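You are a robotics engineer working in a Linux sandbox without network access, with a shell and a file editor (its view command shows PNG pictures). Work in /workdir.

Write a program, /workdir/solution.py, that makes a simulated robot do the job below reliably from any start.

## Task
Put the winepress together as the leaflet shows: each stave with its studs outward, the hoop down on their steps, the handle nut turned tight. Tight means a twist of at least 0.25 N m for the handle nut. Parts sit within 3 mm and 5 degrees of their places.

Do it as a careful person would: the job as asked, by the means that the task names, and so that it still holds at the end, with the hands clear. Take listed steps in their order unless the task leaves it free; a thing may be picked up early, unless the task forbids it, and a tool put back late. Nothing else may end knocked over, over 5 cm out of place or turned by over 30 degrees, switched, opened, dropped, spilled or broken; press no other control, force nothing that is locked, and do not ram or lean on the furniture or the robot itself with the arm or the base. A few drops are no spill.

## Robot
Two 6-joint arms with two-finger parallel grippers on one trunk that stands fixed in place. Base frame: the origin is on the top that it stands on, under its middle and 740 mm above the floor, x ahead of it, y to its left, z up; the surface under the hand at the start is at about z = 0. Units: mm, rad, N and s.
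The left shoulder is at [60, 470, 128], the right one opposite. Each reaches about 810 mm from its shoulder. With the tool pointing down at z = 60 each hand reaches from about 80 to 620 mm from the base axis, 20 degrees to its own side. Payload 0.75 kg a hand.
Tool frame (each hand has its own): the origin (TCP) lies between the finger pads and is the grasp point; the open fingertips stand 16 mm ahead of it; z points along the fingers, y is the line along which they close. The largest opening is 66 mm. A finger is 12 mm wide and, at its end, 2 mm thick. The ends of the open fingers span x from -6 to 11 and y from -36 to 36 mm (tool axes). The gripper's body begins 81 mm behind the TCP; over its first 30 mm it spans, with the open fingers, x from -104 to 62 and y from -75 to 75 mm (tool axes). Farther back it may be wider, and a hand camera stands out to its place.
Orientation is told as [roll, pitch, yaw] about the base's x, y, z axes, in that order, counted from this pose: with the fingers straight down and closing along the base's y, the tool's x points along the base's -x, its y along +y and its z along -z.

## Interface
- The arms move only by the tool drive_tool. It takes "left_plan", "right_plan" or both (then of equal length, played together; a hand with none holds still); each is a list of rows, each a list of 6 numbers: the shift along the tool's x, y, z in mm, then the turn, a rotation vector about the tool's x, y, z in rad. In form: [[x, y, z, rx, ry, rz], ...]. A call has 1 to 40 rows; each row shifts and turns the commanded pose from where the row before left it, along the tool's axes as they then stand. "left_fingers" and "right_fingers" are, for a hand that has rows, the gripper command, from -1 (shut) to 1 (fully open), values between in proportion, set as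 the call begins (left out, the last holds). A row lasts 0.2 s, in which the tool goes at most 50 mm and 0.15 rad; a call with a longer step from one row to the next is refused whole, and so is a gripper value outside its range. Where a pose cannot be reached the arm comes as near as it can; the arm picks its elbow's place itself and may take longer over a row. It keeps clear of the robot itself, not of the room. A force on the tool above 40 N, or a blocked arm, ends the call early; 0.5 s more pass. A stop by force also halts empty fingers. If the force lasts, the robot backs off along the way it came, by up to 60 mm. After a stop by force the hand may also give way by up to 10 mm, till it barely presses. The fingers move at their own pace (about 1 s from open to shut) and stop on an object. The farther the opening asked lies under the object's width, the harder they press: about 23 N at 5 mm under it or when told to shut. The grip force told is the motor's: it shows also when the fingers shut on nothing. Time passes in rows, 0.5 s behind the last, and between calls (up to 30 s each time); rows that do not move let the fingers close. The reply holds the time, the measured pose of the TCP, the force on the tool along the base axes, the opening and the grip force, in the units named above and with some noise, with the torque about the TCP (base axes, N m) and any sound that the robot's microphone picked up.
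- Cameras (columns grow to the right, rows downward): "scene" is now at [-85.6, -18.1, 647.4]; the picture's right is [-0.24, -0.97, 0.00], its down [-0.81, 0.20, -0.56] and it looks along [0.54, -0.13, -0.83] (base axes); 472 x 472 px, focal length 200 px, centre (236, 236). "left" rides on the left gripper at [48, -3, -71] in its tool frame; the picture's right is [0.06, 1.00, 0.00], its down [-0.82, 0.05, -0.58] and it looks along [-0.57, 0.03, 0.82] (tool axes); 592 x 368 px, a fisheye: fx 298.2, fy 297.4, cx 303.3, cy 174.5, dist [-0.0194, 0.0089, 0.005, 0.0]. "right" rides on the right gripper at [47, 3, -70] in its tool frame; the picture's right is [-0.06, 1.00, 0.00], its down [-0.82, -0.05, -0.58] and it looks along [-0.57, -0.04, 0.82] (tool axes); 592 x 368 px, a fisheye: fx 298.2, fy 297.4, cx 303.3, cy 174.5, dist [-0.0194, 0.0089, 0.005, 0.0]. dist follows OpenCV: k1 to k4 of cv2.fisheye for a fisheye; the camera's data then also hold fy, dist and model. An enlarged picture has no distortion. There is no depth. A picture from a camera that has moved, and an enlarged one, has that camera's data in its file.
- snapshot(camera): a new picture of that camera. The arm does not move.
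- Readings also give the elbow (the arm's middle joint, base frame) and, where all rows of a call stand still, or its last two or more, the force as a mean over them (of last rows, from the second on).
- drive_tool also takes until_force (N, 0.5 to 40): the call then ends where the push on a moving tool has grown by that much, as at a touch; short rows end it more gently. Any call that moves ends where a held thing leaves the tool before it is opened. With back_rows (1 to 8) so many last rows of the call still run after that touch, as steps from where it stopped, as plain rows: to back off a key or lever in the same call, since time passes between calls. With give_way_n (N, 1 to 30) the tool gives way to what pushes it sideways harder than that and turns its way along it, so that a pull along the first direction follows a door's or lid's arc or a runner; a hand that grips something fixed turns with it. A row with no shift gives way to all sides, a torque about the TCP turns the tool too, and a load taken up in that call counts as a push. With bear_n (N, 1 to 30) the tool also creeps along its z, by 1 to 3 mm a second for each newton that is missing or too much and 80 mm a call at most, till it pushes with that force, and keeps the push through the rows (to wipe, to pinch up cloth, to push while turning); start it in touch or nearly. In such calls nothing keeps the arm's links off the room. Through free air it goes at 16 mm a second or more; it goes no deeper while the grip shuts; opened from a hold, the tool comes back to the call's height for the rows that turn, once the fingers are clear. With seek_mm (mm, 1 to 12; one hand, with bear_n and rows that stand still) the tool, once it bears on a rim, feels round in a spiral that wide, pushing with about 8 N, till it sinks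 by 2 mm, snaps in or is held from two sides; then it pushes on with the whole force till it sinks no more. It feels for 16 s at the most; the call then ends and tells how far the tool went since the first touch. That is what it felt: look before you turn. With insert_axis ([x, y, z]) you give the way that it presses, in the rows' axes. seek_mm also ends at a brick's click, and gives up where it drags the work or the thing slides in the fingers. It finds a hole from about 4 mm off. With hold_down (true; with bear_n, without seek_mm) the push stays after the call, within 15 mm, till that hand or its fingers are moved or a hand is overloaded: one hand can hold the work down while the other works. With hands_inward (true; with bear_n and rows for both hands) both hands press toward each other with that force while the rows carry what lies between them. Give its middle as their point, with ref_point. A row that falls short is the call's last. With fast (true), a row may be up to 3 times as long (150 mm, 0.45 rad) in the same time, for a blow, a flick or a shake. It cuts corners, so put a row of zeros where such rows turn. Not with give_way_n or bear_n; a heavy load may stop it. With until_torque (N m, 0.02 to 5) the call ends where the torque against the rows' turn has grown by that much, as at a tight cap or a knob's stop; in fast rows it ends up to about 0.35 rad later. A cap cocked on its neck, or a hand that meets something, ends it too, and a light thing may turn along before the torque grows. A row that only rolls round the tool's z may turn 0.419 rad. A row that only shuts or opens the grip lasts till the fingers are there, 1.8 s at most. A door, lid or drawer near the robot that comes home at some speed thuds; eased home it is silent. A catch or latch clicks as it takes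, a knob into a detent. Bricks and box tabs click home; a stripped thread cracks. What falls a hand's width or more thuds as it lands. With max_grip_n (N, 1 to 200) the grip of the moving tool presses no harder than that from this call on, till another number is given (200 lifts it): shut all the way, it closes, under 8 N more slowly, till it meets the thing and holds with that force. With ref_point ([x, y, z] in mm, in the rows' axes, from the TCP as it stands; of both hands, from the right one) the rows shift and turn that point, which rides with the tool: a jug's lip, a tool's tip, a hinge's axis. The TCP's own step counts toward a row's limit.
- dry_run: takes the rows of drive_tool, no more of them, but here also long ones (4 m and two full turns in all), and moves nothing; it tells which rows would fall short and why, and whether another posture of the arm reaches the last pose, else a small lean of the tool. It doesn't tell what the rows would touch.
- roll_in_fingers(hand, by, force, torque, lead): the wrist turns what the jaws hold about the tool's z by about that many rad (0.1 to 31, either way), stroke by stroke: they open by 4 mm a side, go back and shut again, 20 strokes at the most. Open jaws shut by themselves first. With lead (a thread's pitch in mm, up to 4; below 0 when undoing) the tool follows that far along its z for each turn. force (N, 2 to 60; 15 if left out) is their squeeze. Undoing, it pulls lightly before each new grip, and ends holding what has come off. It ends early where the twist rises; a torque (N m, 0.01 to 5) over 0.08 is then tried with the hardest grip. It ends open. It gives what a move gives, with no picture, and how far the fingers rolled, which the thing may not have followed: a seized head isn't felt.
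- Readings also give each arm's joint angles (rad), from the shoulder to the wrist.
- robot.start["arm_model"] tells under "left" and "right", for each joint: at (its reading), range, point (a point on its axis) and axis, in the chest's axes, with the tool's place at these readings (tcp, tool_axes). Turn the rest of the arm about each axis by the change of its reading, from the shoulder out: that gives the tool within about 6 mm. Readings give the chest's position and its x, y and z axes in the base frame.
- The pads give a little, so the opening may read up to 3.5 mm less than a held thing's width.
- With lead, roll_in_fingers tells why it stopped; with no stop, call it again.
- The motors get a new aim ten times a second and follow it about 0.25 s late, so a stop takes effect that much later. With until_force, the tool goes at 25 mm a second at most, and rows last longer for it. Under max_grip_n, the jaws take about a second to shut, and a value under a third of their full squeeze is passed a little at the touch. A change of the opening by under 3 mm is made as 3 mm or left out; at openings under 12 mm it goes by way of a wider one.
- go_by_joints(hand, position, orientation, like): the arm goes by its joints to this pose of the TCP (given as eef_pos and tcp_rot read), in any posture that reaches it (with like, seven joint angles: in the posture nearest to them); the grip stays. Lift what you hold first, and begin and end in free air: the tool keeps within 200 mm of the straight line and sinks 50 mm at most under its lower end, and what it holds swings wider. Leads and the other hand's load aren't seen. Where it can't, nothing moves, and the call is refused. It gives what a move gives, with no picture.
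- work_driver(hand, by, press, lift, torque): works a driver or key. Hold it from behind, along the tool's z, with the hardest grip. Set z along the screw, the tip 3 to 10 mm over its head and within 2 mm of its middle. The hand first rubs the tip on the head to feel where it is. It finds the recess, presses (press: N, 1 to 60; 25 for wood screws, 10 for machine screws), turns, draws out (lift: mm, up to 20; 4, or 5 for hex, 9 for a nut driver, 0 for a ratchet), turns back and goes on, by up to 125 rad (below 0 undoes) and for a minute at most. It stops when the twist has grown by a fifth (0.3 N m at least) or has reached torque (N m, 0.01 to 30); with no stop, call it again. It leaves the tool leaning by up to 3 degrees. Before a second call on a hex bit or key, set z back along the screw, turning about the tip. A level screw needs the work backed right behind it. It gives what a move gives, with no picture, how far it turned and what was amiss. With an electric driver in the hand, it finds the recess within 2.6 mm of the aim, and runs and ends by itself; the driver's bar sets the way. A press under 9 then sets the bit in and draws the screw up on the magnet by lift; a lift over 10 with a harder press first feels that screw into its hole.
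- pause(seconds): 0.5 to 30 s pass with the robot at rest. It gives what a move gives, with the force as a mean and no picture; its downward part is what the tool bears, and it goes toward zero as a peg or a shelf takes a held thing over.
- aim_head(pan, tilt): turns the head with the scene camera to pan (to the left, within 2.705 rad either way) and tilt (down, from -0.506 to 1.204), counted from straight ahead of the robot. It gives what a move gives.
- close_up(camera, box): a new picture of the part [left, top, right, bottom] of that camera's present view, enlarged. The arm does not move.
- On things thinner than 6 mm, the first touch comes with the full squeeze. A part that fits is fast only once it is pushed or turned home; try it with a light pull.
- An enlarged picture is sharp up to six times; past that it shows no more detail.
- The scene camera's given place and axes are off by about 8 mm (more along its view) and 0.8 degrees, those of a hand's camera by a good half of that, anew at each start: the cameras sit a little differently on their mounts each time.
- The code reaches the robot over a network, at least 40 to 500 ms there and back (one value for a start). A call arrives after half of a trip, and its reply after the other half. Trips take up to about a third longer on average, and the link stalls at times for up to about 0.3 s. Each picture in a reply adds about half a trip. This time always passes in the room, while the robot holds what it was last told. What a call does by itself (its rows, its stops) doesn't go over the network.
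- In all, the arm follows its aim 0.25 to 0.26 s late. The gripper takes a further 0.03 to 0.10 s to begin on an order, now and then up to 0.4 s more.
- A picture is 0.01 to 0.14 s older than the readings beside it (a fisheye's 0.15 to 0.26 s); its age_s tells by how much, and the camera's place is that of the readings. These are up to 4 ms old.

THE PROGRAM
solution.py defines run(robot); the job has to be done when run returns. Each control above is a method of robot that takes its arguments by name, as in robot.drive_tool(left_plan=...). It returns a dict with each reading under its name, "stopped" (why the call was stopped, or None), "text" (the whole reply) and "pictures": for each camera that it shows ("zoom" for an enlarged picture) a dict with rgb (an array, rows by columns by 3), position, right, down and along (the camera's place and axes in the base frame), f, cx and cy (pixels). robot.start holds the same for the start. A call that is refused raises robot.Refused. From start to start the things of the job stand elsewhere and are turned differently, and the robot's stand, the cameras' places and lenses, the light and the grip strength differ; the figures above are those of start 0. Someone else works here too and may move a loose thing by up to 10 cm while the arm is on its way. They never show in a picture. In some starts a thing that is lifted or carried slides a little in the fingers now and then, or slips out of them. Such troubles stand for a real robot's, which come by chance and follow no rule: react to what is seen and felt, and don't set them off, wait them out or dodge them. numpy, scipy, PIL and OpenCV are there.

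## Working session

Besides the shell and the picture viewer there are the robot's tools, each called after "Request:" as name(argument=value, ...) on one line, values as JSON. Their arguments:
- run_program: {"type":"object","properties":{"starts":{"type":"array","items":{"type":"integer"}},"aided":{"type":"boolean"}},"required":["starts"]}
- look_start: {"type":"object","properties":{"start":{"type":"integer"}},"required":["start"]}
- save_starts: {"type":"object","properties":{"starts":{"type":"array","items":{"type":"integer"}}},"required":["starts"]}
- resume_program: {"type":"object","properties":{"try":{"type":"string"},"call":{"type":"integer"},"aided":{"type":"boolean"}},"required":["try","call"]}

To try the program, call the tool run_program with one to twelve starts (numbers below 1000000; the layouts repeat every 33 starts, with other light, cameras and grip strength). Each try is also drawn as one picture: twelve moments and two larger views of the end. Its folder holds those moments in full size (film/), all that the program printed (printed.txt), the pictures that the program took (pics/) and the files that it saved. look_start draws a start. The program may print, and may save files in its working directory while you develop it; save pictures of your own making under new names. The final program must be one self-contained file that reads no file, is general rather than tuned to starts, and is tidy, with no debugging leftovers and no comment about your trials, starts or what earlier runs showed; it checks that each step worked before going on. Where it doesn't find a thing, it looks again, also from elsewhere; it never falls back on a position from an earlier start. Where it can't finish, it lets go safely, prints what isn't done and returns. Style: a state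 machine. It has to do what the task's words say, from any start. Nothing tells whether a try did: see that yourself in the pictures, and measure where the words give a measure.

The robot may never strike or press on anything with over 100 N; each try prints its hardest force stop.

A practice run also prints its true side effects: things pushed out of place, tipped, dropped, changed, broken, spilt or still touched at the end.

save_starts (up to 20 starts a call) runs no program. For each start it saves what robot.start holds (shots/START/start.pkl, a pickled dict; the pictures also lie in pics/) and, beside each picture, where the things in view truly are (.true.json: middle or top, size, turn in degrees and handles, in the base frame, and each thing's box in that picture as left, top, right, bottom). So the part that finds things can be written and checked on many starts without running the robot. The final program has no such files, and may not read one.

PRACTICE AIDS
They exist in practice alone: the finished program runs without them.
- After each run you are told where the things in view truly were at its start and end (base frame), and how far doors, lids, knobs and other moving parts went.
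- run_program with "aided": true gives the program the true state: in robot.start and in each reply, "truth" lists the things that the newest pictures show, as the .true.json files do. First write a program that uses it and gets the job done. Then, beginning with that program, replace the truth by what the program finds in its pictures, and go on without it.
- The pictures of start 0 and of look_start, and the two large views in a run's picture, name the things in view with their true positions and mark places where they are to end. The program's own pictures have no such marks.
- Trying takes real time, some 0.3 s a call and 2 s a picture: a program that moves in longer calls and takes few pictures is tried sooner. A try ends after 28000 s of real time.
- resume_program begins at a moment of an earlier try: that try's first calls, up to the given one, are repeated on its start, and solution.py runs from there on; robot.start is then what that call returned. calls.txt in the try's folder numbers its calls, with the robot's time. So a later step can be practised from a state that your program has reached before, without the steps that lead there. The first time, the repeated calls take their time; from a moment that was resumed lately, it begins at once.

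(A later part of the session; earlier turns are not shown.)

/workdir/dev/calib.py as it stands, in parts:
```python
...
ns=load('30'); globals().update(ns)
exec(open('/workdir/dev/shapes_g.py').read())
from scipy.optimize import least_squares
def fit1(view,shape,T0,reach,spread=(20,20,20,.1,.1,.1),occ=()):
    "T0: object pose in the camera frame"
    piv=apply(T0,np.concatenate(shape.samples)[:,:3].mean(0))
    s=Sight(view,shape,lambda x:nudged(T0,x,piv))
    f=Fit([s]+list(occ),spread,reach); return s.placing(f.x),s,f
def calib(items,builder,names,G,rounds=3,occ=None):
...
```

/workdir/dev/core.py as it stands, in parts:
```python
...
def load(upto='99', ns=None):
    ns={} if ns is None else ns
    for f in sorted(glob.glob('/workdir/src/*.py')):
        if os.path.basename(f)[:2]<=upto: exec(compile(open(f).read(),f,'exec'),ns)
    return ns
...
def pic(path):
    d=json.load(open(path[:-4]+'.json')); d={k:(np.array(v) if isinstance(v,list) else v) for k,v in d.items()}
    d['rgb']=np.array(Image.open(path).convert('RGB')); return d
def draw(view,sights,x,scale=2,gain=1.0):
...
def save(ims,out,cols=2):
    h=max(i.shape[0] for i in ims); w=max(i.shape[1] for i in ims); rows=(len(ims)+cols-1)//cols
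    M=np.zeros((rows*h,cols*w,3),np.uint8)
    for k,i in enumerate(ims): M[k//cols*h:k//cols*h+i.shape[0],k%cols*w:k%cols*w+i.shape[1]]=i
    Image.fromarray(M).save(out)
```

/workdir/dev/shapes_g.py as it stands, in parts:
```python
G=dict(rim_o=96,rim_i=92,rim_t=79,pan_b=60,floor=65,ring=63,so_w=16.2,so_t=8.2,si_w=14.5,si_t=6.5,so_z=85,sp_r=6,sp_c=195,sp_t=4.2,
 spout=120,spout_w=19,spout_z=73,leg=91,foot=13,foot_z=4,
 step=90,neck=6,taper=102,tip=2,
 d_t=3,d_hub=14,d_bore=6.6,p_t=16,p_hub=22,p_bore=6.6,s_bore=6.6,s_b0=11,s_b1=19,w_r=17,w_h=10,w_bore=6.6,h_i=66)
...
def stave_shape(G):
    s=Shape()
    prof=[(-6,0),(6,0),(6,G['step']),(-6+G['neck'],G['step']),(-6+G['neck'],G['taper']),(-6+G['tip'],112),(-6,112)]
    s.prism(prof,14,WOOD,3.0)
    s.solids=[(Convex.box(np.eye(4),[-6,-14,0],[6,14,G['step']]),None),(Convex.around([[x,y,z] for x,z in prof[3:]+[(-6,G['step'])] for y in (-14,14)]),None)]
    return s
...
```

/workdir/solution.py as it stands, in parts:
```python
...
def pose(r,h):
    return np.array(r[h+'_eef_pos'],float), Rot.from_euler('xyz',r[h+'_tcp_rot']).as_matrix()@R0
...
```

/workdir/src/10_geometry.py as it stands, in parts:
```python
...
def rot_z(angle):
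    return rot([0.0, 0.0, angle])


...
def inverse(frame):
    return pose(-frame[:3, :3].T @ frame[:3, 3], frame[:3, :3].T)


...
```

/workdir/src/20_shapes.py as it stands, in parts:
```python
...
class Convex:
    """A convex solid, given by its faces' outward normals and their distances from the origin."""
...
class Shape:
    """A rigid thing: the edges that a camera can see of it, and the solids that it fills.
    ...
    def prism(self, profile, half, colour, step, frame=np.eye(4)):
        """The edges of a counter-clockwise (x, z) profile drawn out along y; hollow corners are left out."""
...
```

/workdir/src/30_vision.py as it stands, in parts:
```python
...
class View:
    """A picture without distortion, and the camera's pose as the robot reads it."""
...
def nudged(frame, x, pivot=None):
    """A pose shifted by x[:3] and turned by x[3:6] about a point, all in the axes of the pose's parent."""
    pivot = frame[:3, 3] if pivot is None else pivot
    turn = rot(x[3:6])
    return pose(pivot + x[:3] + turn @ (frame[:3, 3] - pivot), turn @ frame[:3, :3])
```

Request:
run_program(starts=[8], aided=true)

```text
start 8: the program ran to its end; ended at 69 s after 91 calls; force stops 0; side effects: none; picture: runs/008_start8/film.png
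truly, at the start (base frame, mm): press pan middle [367.0, 51.0, 100.0], turned 14.0 degrees; stave middle [328.0, 466.0, 62.0], turned -70.0 degrees; stave middle [344.0, 421.0, 62.0], turned -70.0 degrees; stave middle [361.0, 376.0, 62.0], turned -70.0 degrees; stave middle [377.0, 331.0, 62.0], turned -70.0 degrees; stave middle [393.0, 285.0, 62.0], turned -70.0 degrees; stave middle [281.0, 449.0, 62.0], turned -70.0 degrees; stave middle [297.0, 404.0, 62.0], turned -70.0 degrees; stave middle [314.0, 359.0, 62.0], turned -70.0 degrees; stave middle [330.0, 314.0, 62.0], turned -70.0 degrees; stave middle [346.0, 268.0, 62.0], turned -70.0 degrees; hoop middle [387.0, -201.0, 9.0], turned -80.0 degrees; drain disc middle [143.0, 10.0, 11.0], turned -12.0 degrees; pressing plate middle [150.0, -233.0, 15.0], turned 10.0 degrees; spacer block middle [223.0, -364.0, 15.0], turned 64.0 degrees; spacer block middle [530.0, -187.0, 15.0], turned 165.0 degrees
truly, at the end (base frame, mm): press pan middle [367.0, 51.0, 100.0], turned 14.0 degrees; stave middle [328.0, 466.0, 62.0], turned -70.0 degrees; stave middle [344.0, 421.0, 62.0], turned -70.0 degrees; stave middle [361.0, 376.0, 62.0], turned -70.0 degrees; stave middle [377.0, 331.0, 62.0], turned -70.0 degrees; stave middle [393.0, 285.0, 62.0], turned -70.0 degrees; stave middle [281.0, 449.0, 62.0], turned -70.0 degrees; stave middle [297.0, 404.0, 62.0], turned -70.0 degrees; stave middle [314.0, 359.0, 62.0], turned -70.0 degrees; stave middle [330.0, 314.0, 62.0], turned -70.0 degrees; stave middle [346.0, 268.0, 62.0], turned -70.0 degrees; hoop middle [387.0, -201.0, 9.0], turned -80.0 degrees; drain disc middle [143.0, 10.0, 11.0], turned -12.0 degrees; pressing plate middle [150.0, -233.0, 15.0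], turned 10.0 degrees; spacer block middle [223.0, -364.0, 15.0], turned 64.0 degrees; spacer block middle [530.0, -187.0, 15.0], turned 165.0 degrees
```

```bash
cd /workdir; python3 - <<'E'
import sys; sys.path.insert(0,'/workdir/dev')
from core import *
L=[l for l in pickle.load(open('runs/008_start8/log.pkl','rb')) if l['cam']=='zoom']
print([(i,l['tag']) for i,l in enumerate(L)])
save([cv2.resize(l['pic']['rgb'],None,fx=1.5,fy=1.5,interpolation=cv2.INTER_CUBIC) for l in L[:3]],'tmp/m.png',3)
save([cv2.resize(l['pic']['rgb'],(400,400),interpolation=cv2.INTER_AREA) for l in L[4:26]],'tmp/m2.png',5)
E
```

```text
[(0, 'leaf:scene'), (1, 'leaf:scene'), (2, 'leaf:scene'), (3, 'leaf:scene'), (4, 'drain disc:scene'), (5, 'drain disc:right'), (6, 'drain disc:right'), (7, 'pressing plate:scene'), (8, 'pressing plate:right'), (9, 'pressing plate:right'), (10, 'spacer block:scene'), (11, 'spacer block:right'), (12, 'spacer block:right'), (13, 'hoop:scene'), (14, 'hoop:right'), (15, 'hoop:right'), (16, 'washer:scene'), (17, 'washer:left'), (18, 'washer:left'), (19, 'nut:scene'), (20, 'nut:left'), (21, 'nut:left'), (22, 'nut:left'), (23, 'fingers:left'), (24, 'fingers:left'), (25, 'fingers:left'), (26, 'fingers:right'), (27, 'fingers:right'), (28, 'fingers:right')]
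```

View /workdir/tmp/m.png

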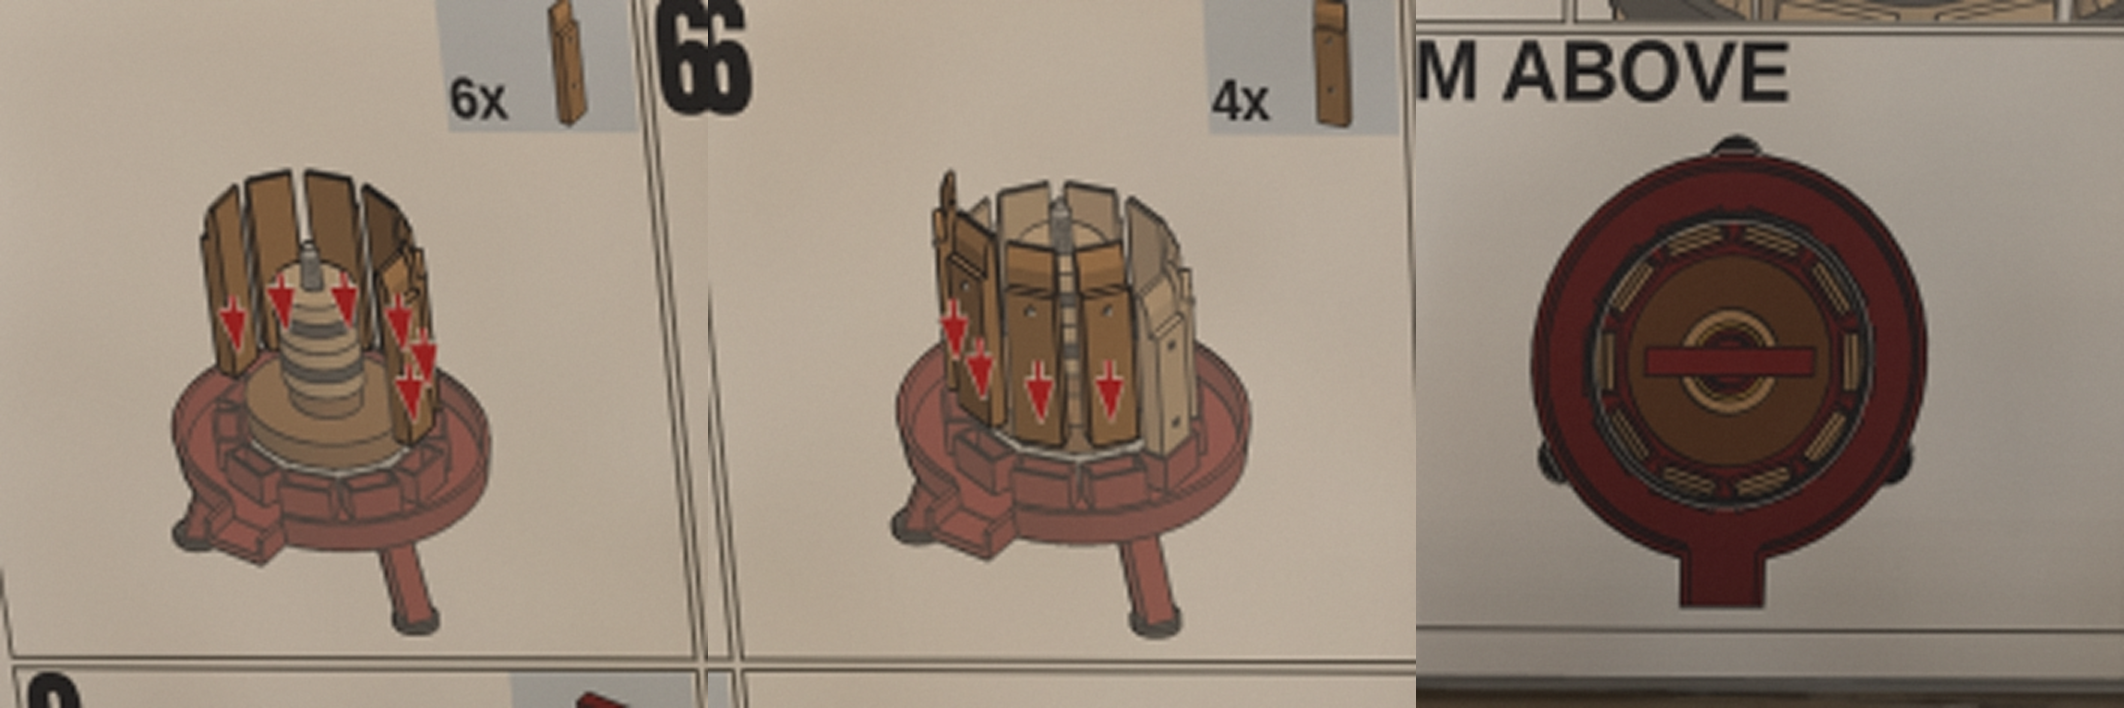

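View /workdir/tmp/m2.png

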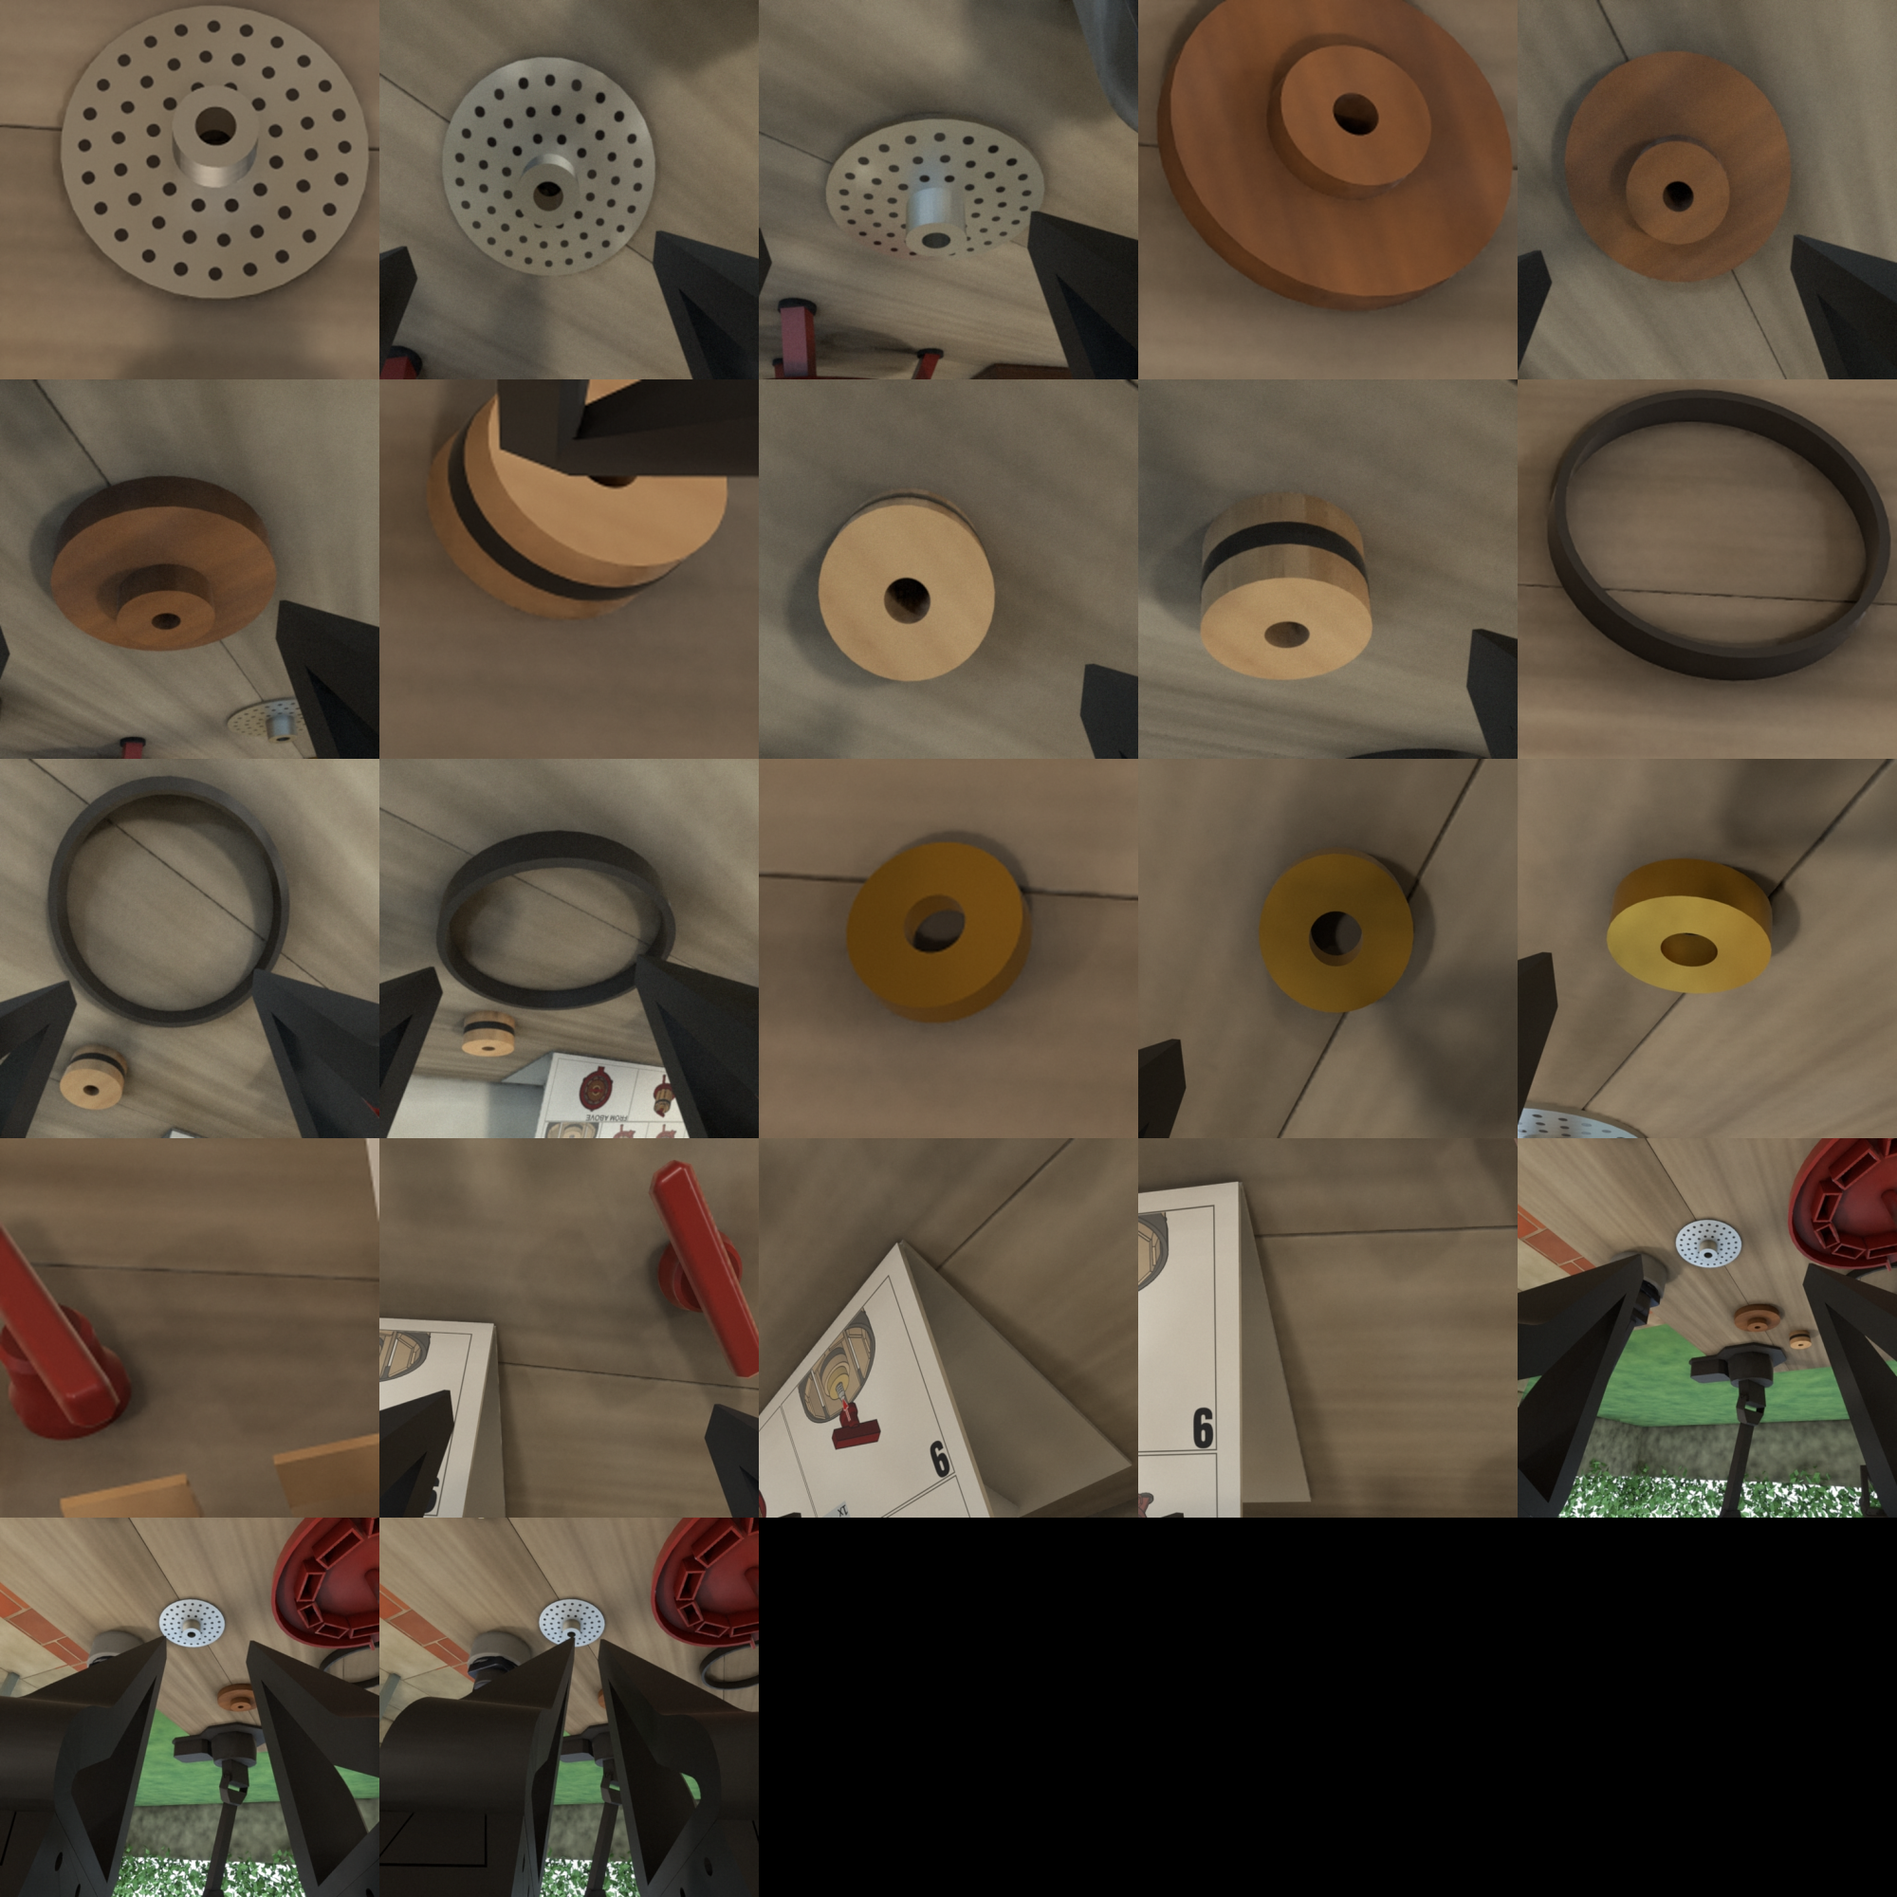

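```bash
cd /workdir
cat > dev/c2.py <<'E'
exec(open('/workdir/dev/calib.py').read())
L=[l for l in pickle.load(open('/workdir/runs/008_start8/log.pkl','rb')) if l['cam']=='zoom']
out=[]
def job(idx,extra,builder,c,names,rad):
    items=[]
    for v in [View(L[i]['pic']) for i in idx]+[View(pic(f'/workdir/runs/004_start8/pics/{e:03d}_zoom.png')) for e in extra]:
        T0=inverse(v.camera)@pose(c); best=None
        for dx in (-12,0,12):
          for dy in (-12,0,12):
            T,s,f=fit1(v,builder(G),nudged(T0,[dx,dy,0,0,0,0]),8,(10,10,10,.04,.04,.04))
            if best is None or s.support>best[1]: best=(T,s.support)
        items.append([v,best[0]])
    calib(items,builder,names,G,3)
    for it in items:
        T,s,ft=fit1(it[0],builder(G),it[1],2); print(round(s.support,2),(it[0].camera@T)[:3,3].round(1),end=' '); out.append(cv2.resize(draw(it[0],[s],ft.x,1,1.3),(400,400),interpolation=cv2.INTER_AREA))
    print()
job([4,5,6],[],disc_shape,[143,10,0],['d_t','d_hub','d_bore'],51)
job([8,9],[12],plate_shape,[150,-233,0],['p_t','p_hub','p_bore'],51)
job([11,12],[13],spacer_shape,[223,-364,0],['s_bore','s_b0','s_b1'],25)
job([13,14,15],[],hoop_shape,[387,-201,0],['h_i'],71)
G['w_r']=18
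job([16,17,18],[],washer_shape,[146,200,0],['w_bore','w_h'],17)
# staves
v=View(pic('/workdir/runs/006_start8/pics/033_zoom.png'))
def rack(G):
    s=Shape(); one=stave_shape(G); tb=np.concatenate(one.samples)
    for dx in (-25,25):
        for k in range(-2,3):
            t=tb.copy(); t[:,:3]+=[dx,48*k,6]; s.samples.append(t[t[:,2]>(27 if True else 0)] if False else t)
            for so,_ in one.solids: s.solids.append((Convex(so.normals,so.distances+so.normals@[dx,48*k,6]),None))
    s.solids.append((Convex.box(np.eye(4),[-45,-125,0],[45,125,22]),None))
    return s
items=[]
for f in ('006_start8/pics/033','006_start8/pics/030','004_start8/pics/009'):
    v=View(pic(f'/workdir/runs/{f}_zoom.png')); T0=inverse(v.camera)@pose([337.1,367.3,0],rot_z(np.radians(-70-90))); best=None
    for dx in (-10,0,10):
      for dy in (-10,0,10):
        T,s,ft=fit1(v,rack(G),nudged(T0,[dx,dy,0,0,0,0]),8,(10,10,10,.05,.05,.05))
        if best is None or s.support>best[1]: best=(T,s.support)
    items.append([v,best[0]])
calib(items,rack,['step','neck','taper','tip'],G,3)
o2=[]
for it in items:
    T,s,ft=fit1(it[0],rack(G),it[1],2); print(round(s.support,2),end=' '); o2.append(draw(it[0],[s],ft.x,1.2,1.3))
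save(out,'/workdir/tmp/m.png',5); save(o2,'/workdir/tmp/m2.png',3)
E
python3 dev/c2.py
```

```text
{'d_t': 2.88, 'd_hub': 14.02, 'd_bore': 6.55} med 0.2
{'d_t': 2.88, 'd_hub': 14.03, 'd_bore': 6.55} med 0.19
{'d_t': 2.98, 'd_hub': 14.02, 'd_bore': 6.55} med 0.19
0.73 [163.5   2.7  -5.6] 0.75 [153.3   6.5  -1. ] 0.56 [148.5   8.7   3.3] 
{'p_t': 15.94, 'p_hub': 22.03, 'p_bore': 6.54} med 0.14
{'p_t': 15.94, 'p_hub': 22.03, 'p_bore': 6.54} med 0.14
{'p_t': 15.94, 'p_hub': 22.03, 'p_bore': 6.54} med 0.14
0.85 [ 163.6 -233.4   -0.3] 0.81 [ 160.8 -234.1    2.1] 0.9 [ 171.1 -240.5   -4.9] 
{'s_bore': 6.59, 's_b0': 10.76, 's_b1': 18.64} med 0.17
{'s_bore': 6.58, 's_b0': 10.76, 's_b1': 18.64} med 0.17
{'s_bore': 6.58, 's_b0': 10.76, 's_b1': 18.64} med 0.17
0.89 [ 2.324e+02 -3.730e+02  3.000e-01] 0.87 [ 229.5 -374.8    1.5] 0.87 [ 244.2 -370.7   -2.3] 
{'h_i': 66.41} med 0.21
{'h_i': 66.41} med 0.21
{'h_i': 66.41} med 0.21
0.74 [ 409.6 -207.1   -1.7] 0.82 [ 397.  -207.3   -0.4] 0.72 [ 393.3 -204.3    1.6] 
{'w_bore': 6.28, 'w_h': 9.48} med 0.1
{'w_bore': 6.28, 'w_h': 9.49} med 0.1
{'w_bore': 6.28, 'w_h': 9.49} med 0.1
0.87 [141.8 194.4  26.5] 0.91 [146.2 209.4   0. ] 0.95 [139.9 209.5   0.6] Traceback (most recent call last):
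  File "/workdir/dev/c2.py", line 41, in <module>
    calib(items,rack,['step','neck','taper','tip'],G,3)
    ~~~~~^^^^^^^^^^^^^^^^^^^^^^^^^^^^^^^^^^^^^^^^^^^^^^
  File "<string>", line 29, in calib
    return func(*args, **kwargs)
    result = trf(vector_fun.fun, vector_fun.jac, x0, f0, J0, lb, ub, ftol, xtol,
                 gtol, max_nfev, x_scale, loss_function, tr_solver,
                 tr_options.copy(), verbose, callback=callback_wrapped)
    return trf_no_bounds(
        fun, jac, x0, f0, J0, ftol, xtol, gtol, max_nfev, x_scale,
        loss_function, tr_solver, tr_options, verbose, callback=callback)
    f_new = fun(x_new)
    self._update_fun()
    ~~~~~~~~~~~~~~~~^^
    self.f = self.fun_wrapped(xp_copy(self.x))
             ~~~~~~~~~~~~~~~~^^^^^^^^^^^^^^^^^
    return np.atleast_1d(self.fun(x))
                         ~~~~~~~~^^^
    return self.f(x, *self.args, **self.kwargs)
           ~~~~~~^^^^^^^^^^^^^^^^^^^^^^^^^^^^^^
  File "<string>", line 25, in res
IndexError: index 2171 is out of bounds for axis 0 with size 2160
```

View /workdir/tmp/m.png

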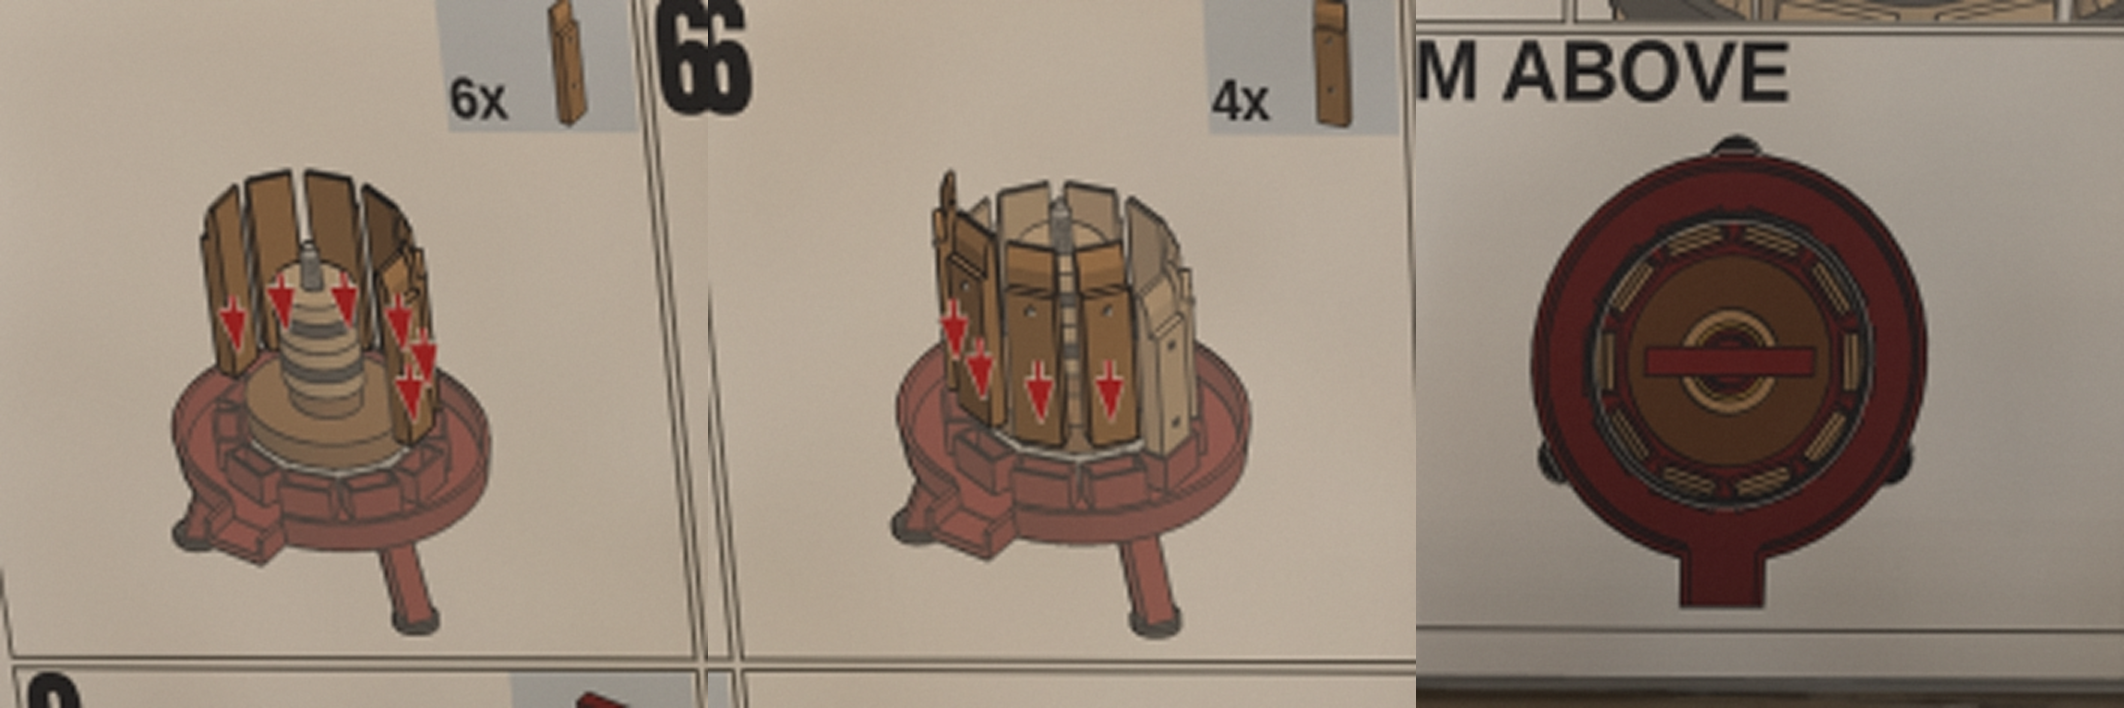

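View /workdir/tmp/m2.png

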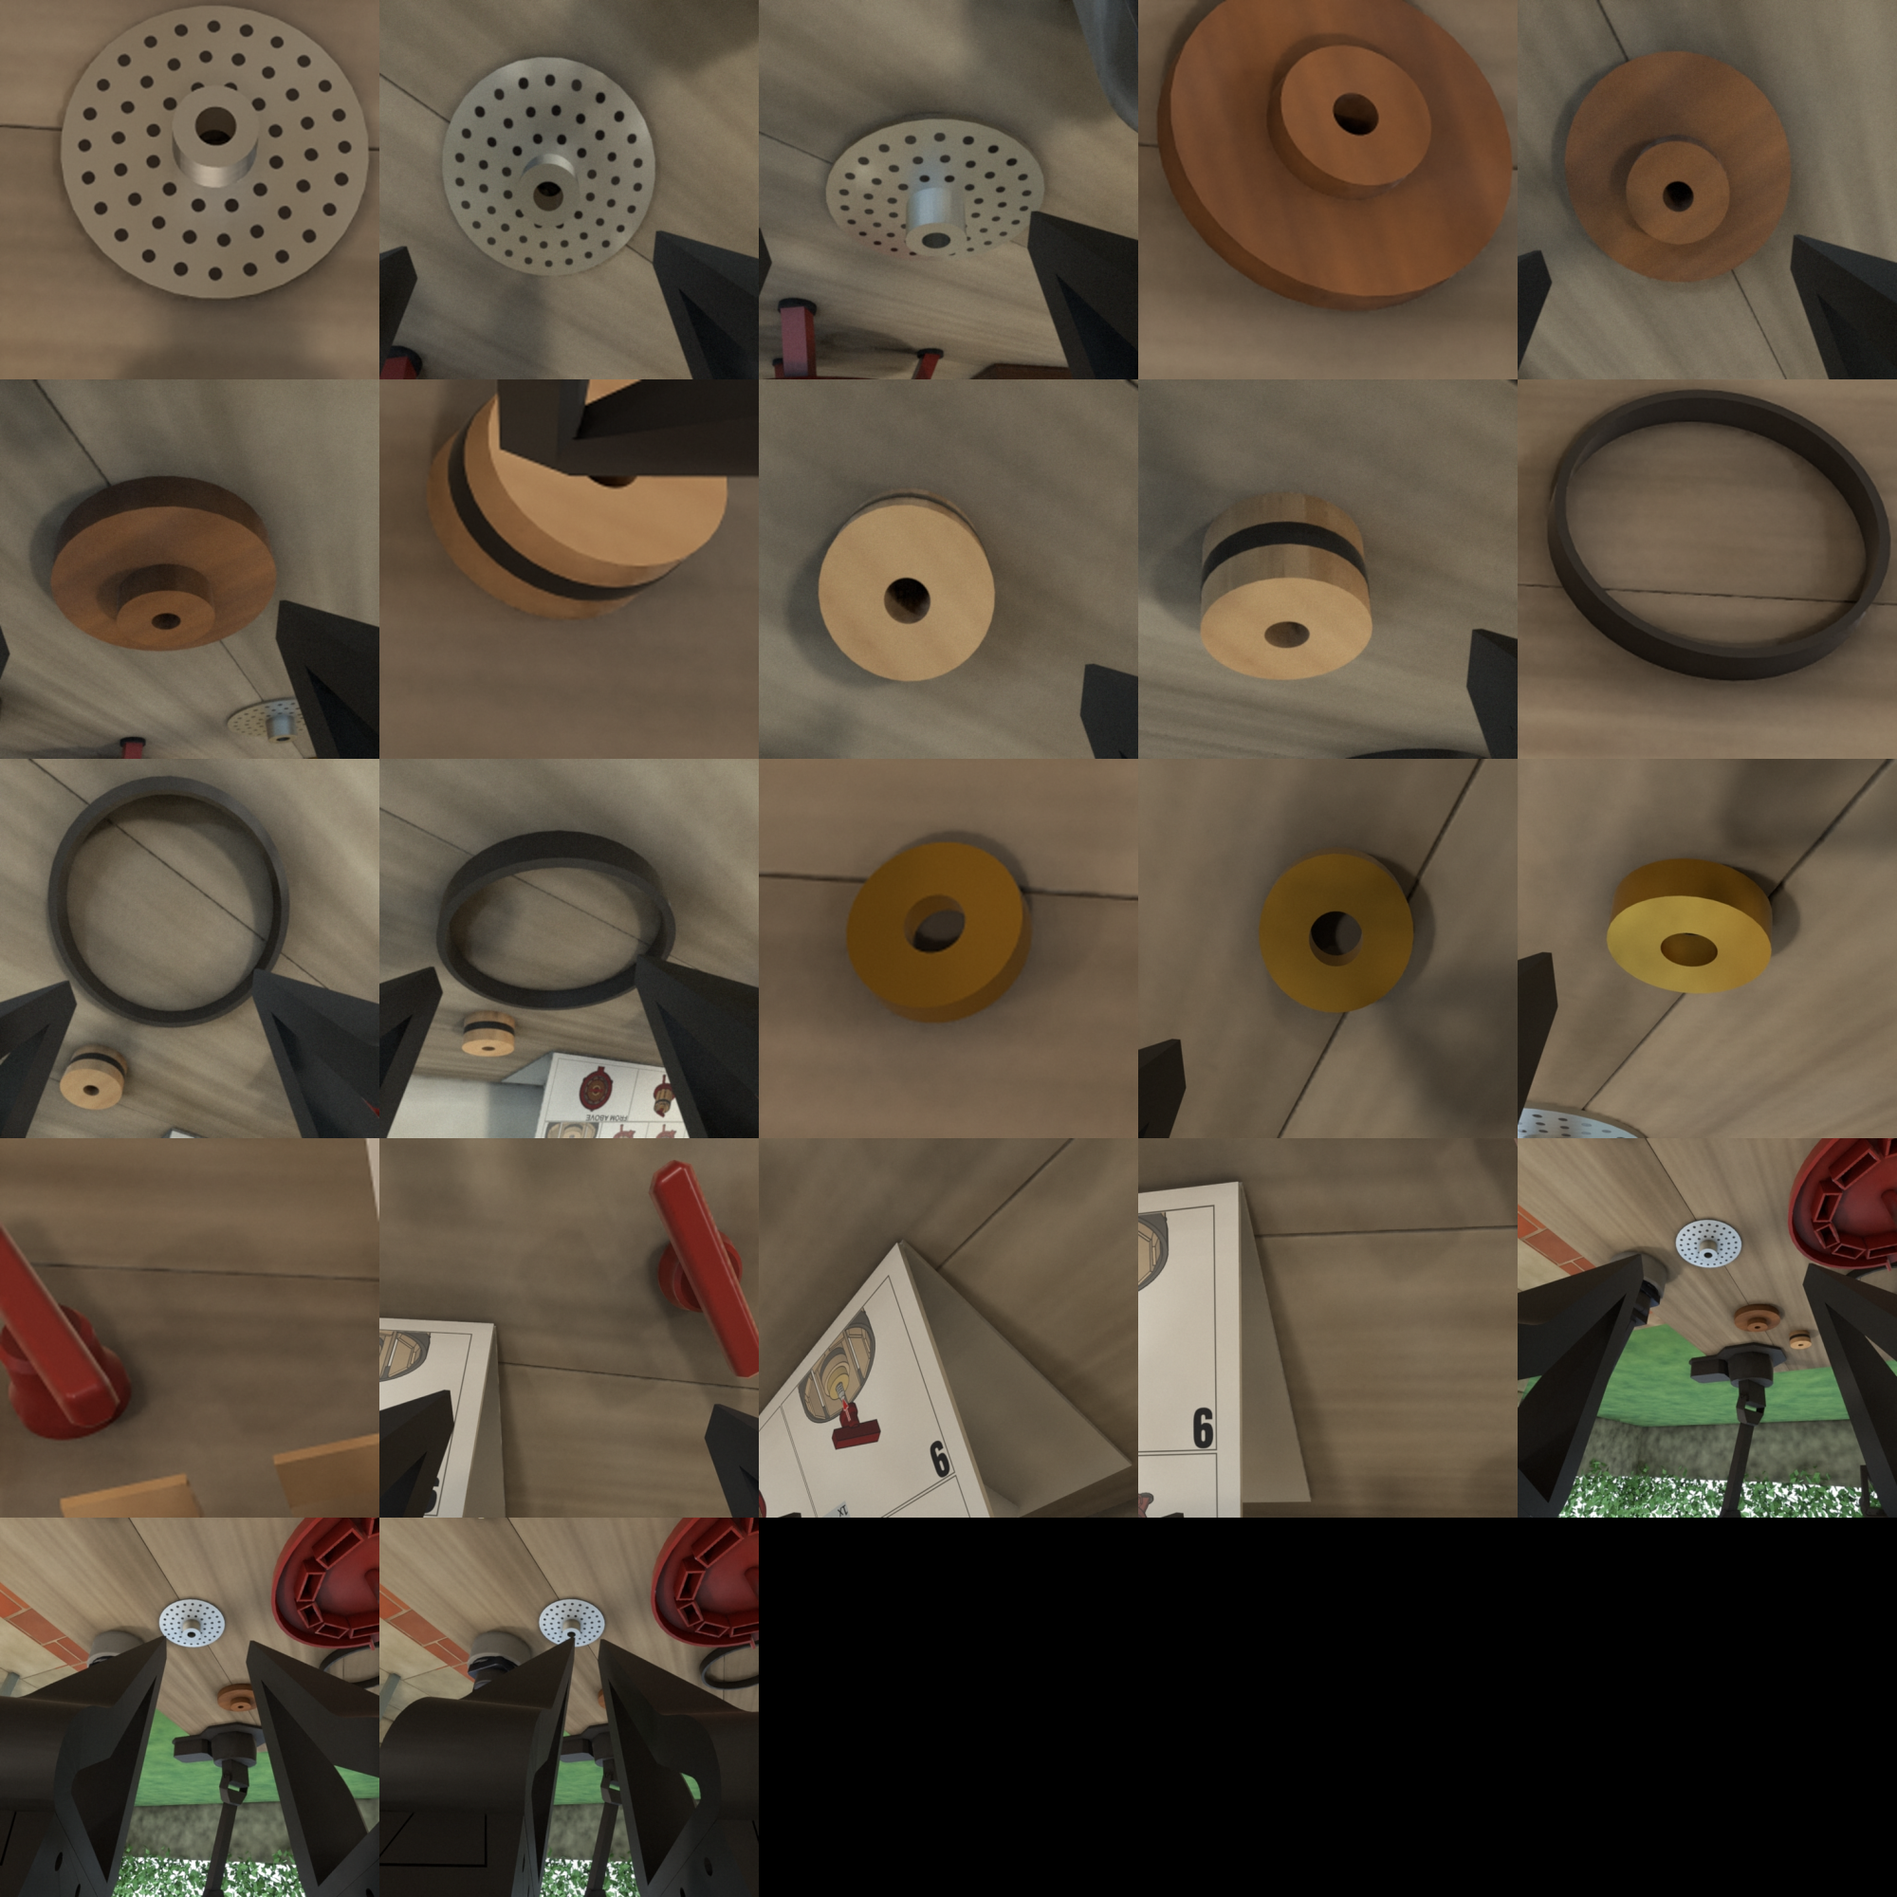

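```bash
cd /workdir; grep -ho '"name": "\(thrust washer\|handle nut\)"[^}]*' shots/*/pics/*.true.json | cut -c1-150 | head -3
python3 - <<'E'
import re
s=open('dev/shapes_g.py').read()
s=s.replace("    s.prism(prof,14,WOOD,3.0)\n","""    p0=[(-6,0),(6,0),(6,90),(0,90),(0,102),(-4,112),(-6,112)]
    cnt=iter([c for k in range(7) for c in [max(1,int(round(np.hypot(*np.subtract(p0[(k+1)%7],p0[k]))/3)))]*2+([9] if k!=3 else [])])
    ln=s.line; s.line=lambda a,b,c,d,e,n,lit=False: ln(a,b,c,d,e,next(cnt),lit)
    s.prism(prof,14,WOOD,0.5)
""")
open('dev/shapes_g.py','w').write(s)
s=open('dev/c2.py').read()
s=re.sub(r"\njob\(.*","",s).replace("save(out,'/workdir/tmp/m.png',5); ","").replace("ft.x,1.2,1.3","ft.x,1.0,1.3")
open('dev/c2b.py','w').write(s)
E
python3 dev/c2b.py 2>&1 | tail -4 | cut -c1-200
python3 - <<'E'
import sys; sys.path.insert(0,'/workdir/dev')
from core import *
L=[l for l in pickle.load(open('/workdir/runs/008_start8/log.pkl','rb')) if l['cam']=='zoom']
a=pic('/workdir/runs/006_start8/pics/032_left.png')['rgb'][85:165,430:520]
save([cv2.resize(a,None,fx=6,fy=6,interpolation=cv2.INTER_CUBIC),pic('/workdir/runs/004_start8/pics/015_zoom.png')['rgb'],np.clip(L[26]['pic']['rgb']*1.5,0,255).astype(np.uint8)],'/workdir/tmp/m.png',3)
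E
```

```text
"name": "thrust washer", "centre": [416.0, 223.0, 5.0], "size": [38.0, 38.0, 10.0], "yaw": 92.0, "tilt": 0, "foot_top_z": [0.0, 10.0], "box": [305, 11
"name": "thrust washer", "centre": [416.0, 223.0, 5.0], "size": [38.0, 38.0, 10.0], "yaw": 92.0, "tilt": 0, "foot_top_z": [0.0, 10.0], "box": [471, 12
"name": "thrust washer", "centre": [416.0, 223.0, 5.0], "size": [38.0, 38.0, 10.0], "yaw": 92.0, "tilt": 0, "foot_top_z": [0.0, 10.0], "box": [170, 23
{'step': 90.33, 'neck': 7.03, 'taper': 102.09, 'tip': 3.09} med 0.19
{'step': 90.01, 'neck': 7.07, 'taper': 101.96, 'tip': 3.11} med 0.14
{'step': 90.0, 'neck': 7.07, 'taper': 101.96, 'tip': 3.11} med 0.14
0.74 0.72 0.75 
```

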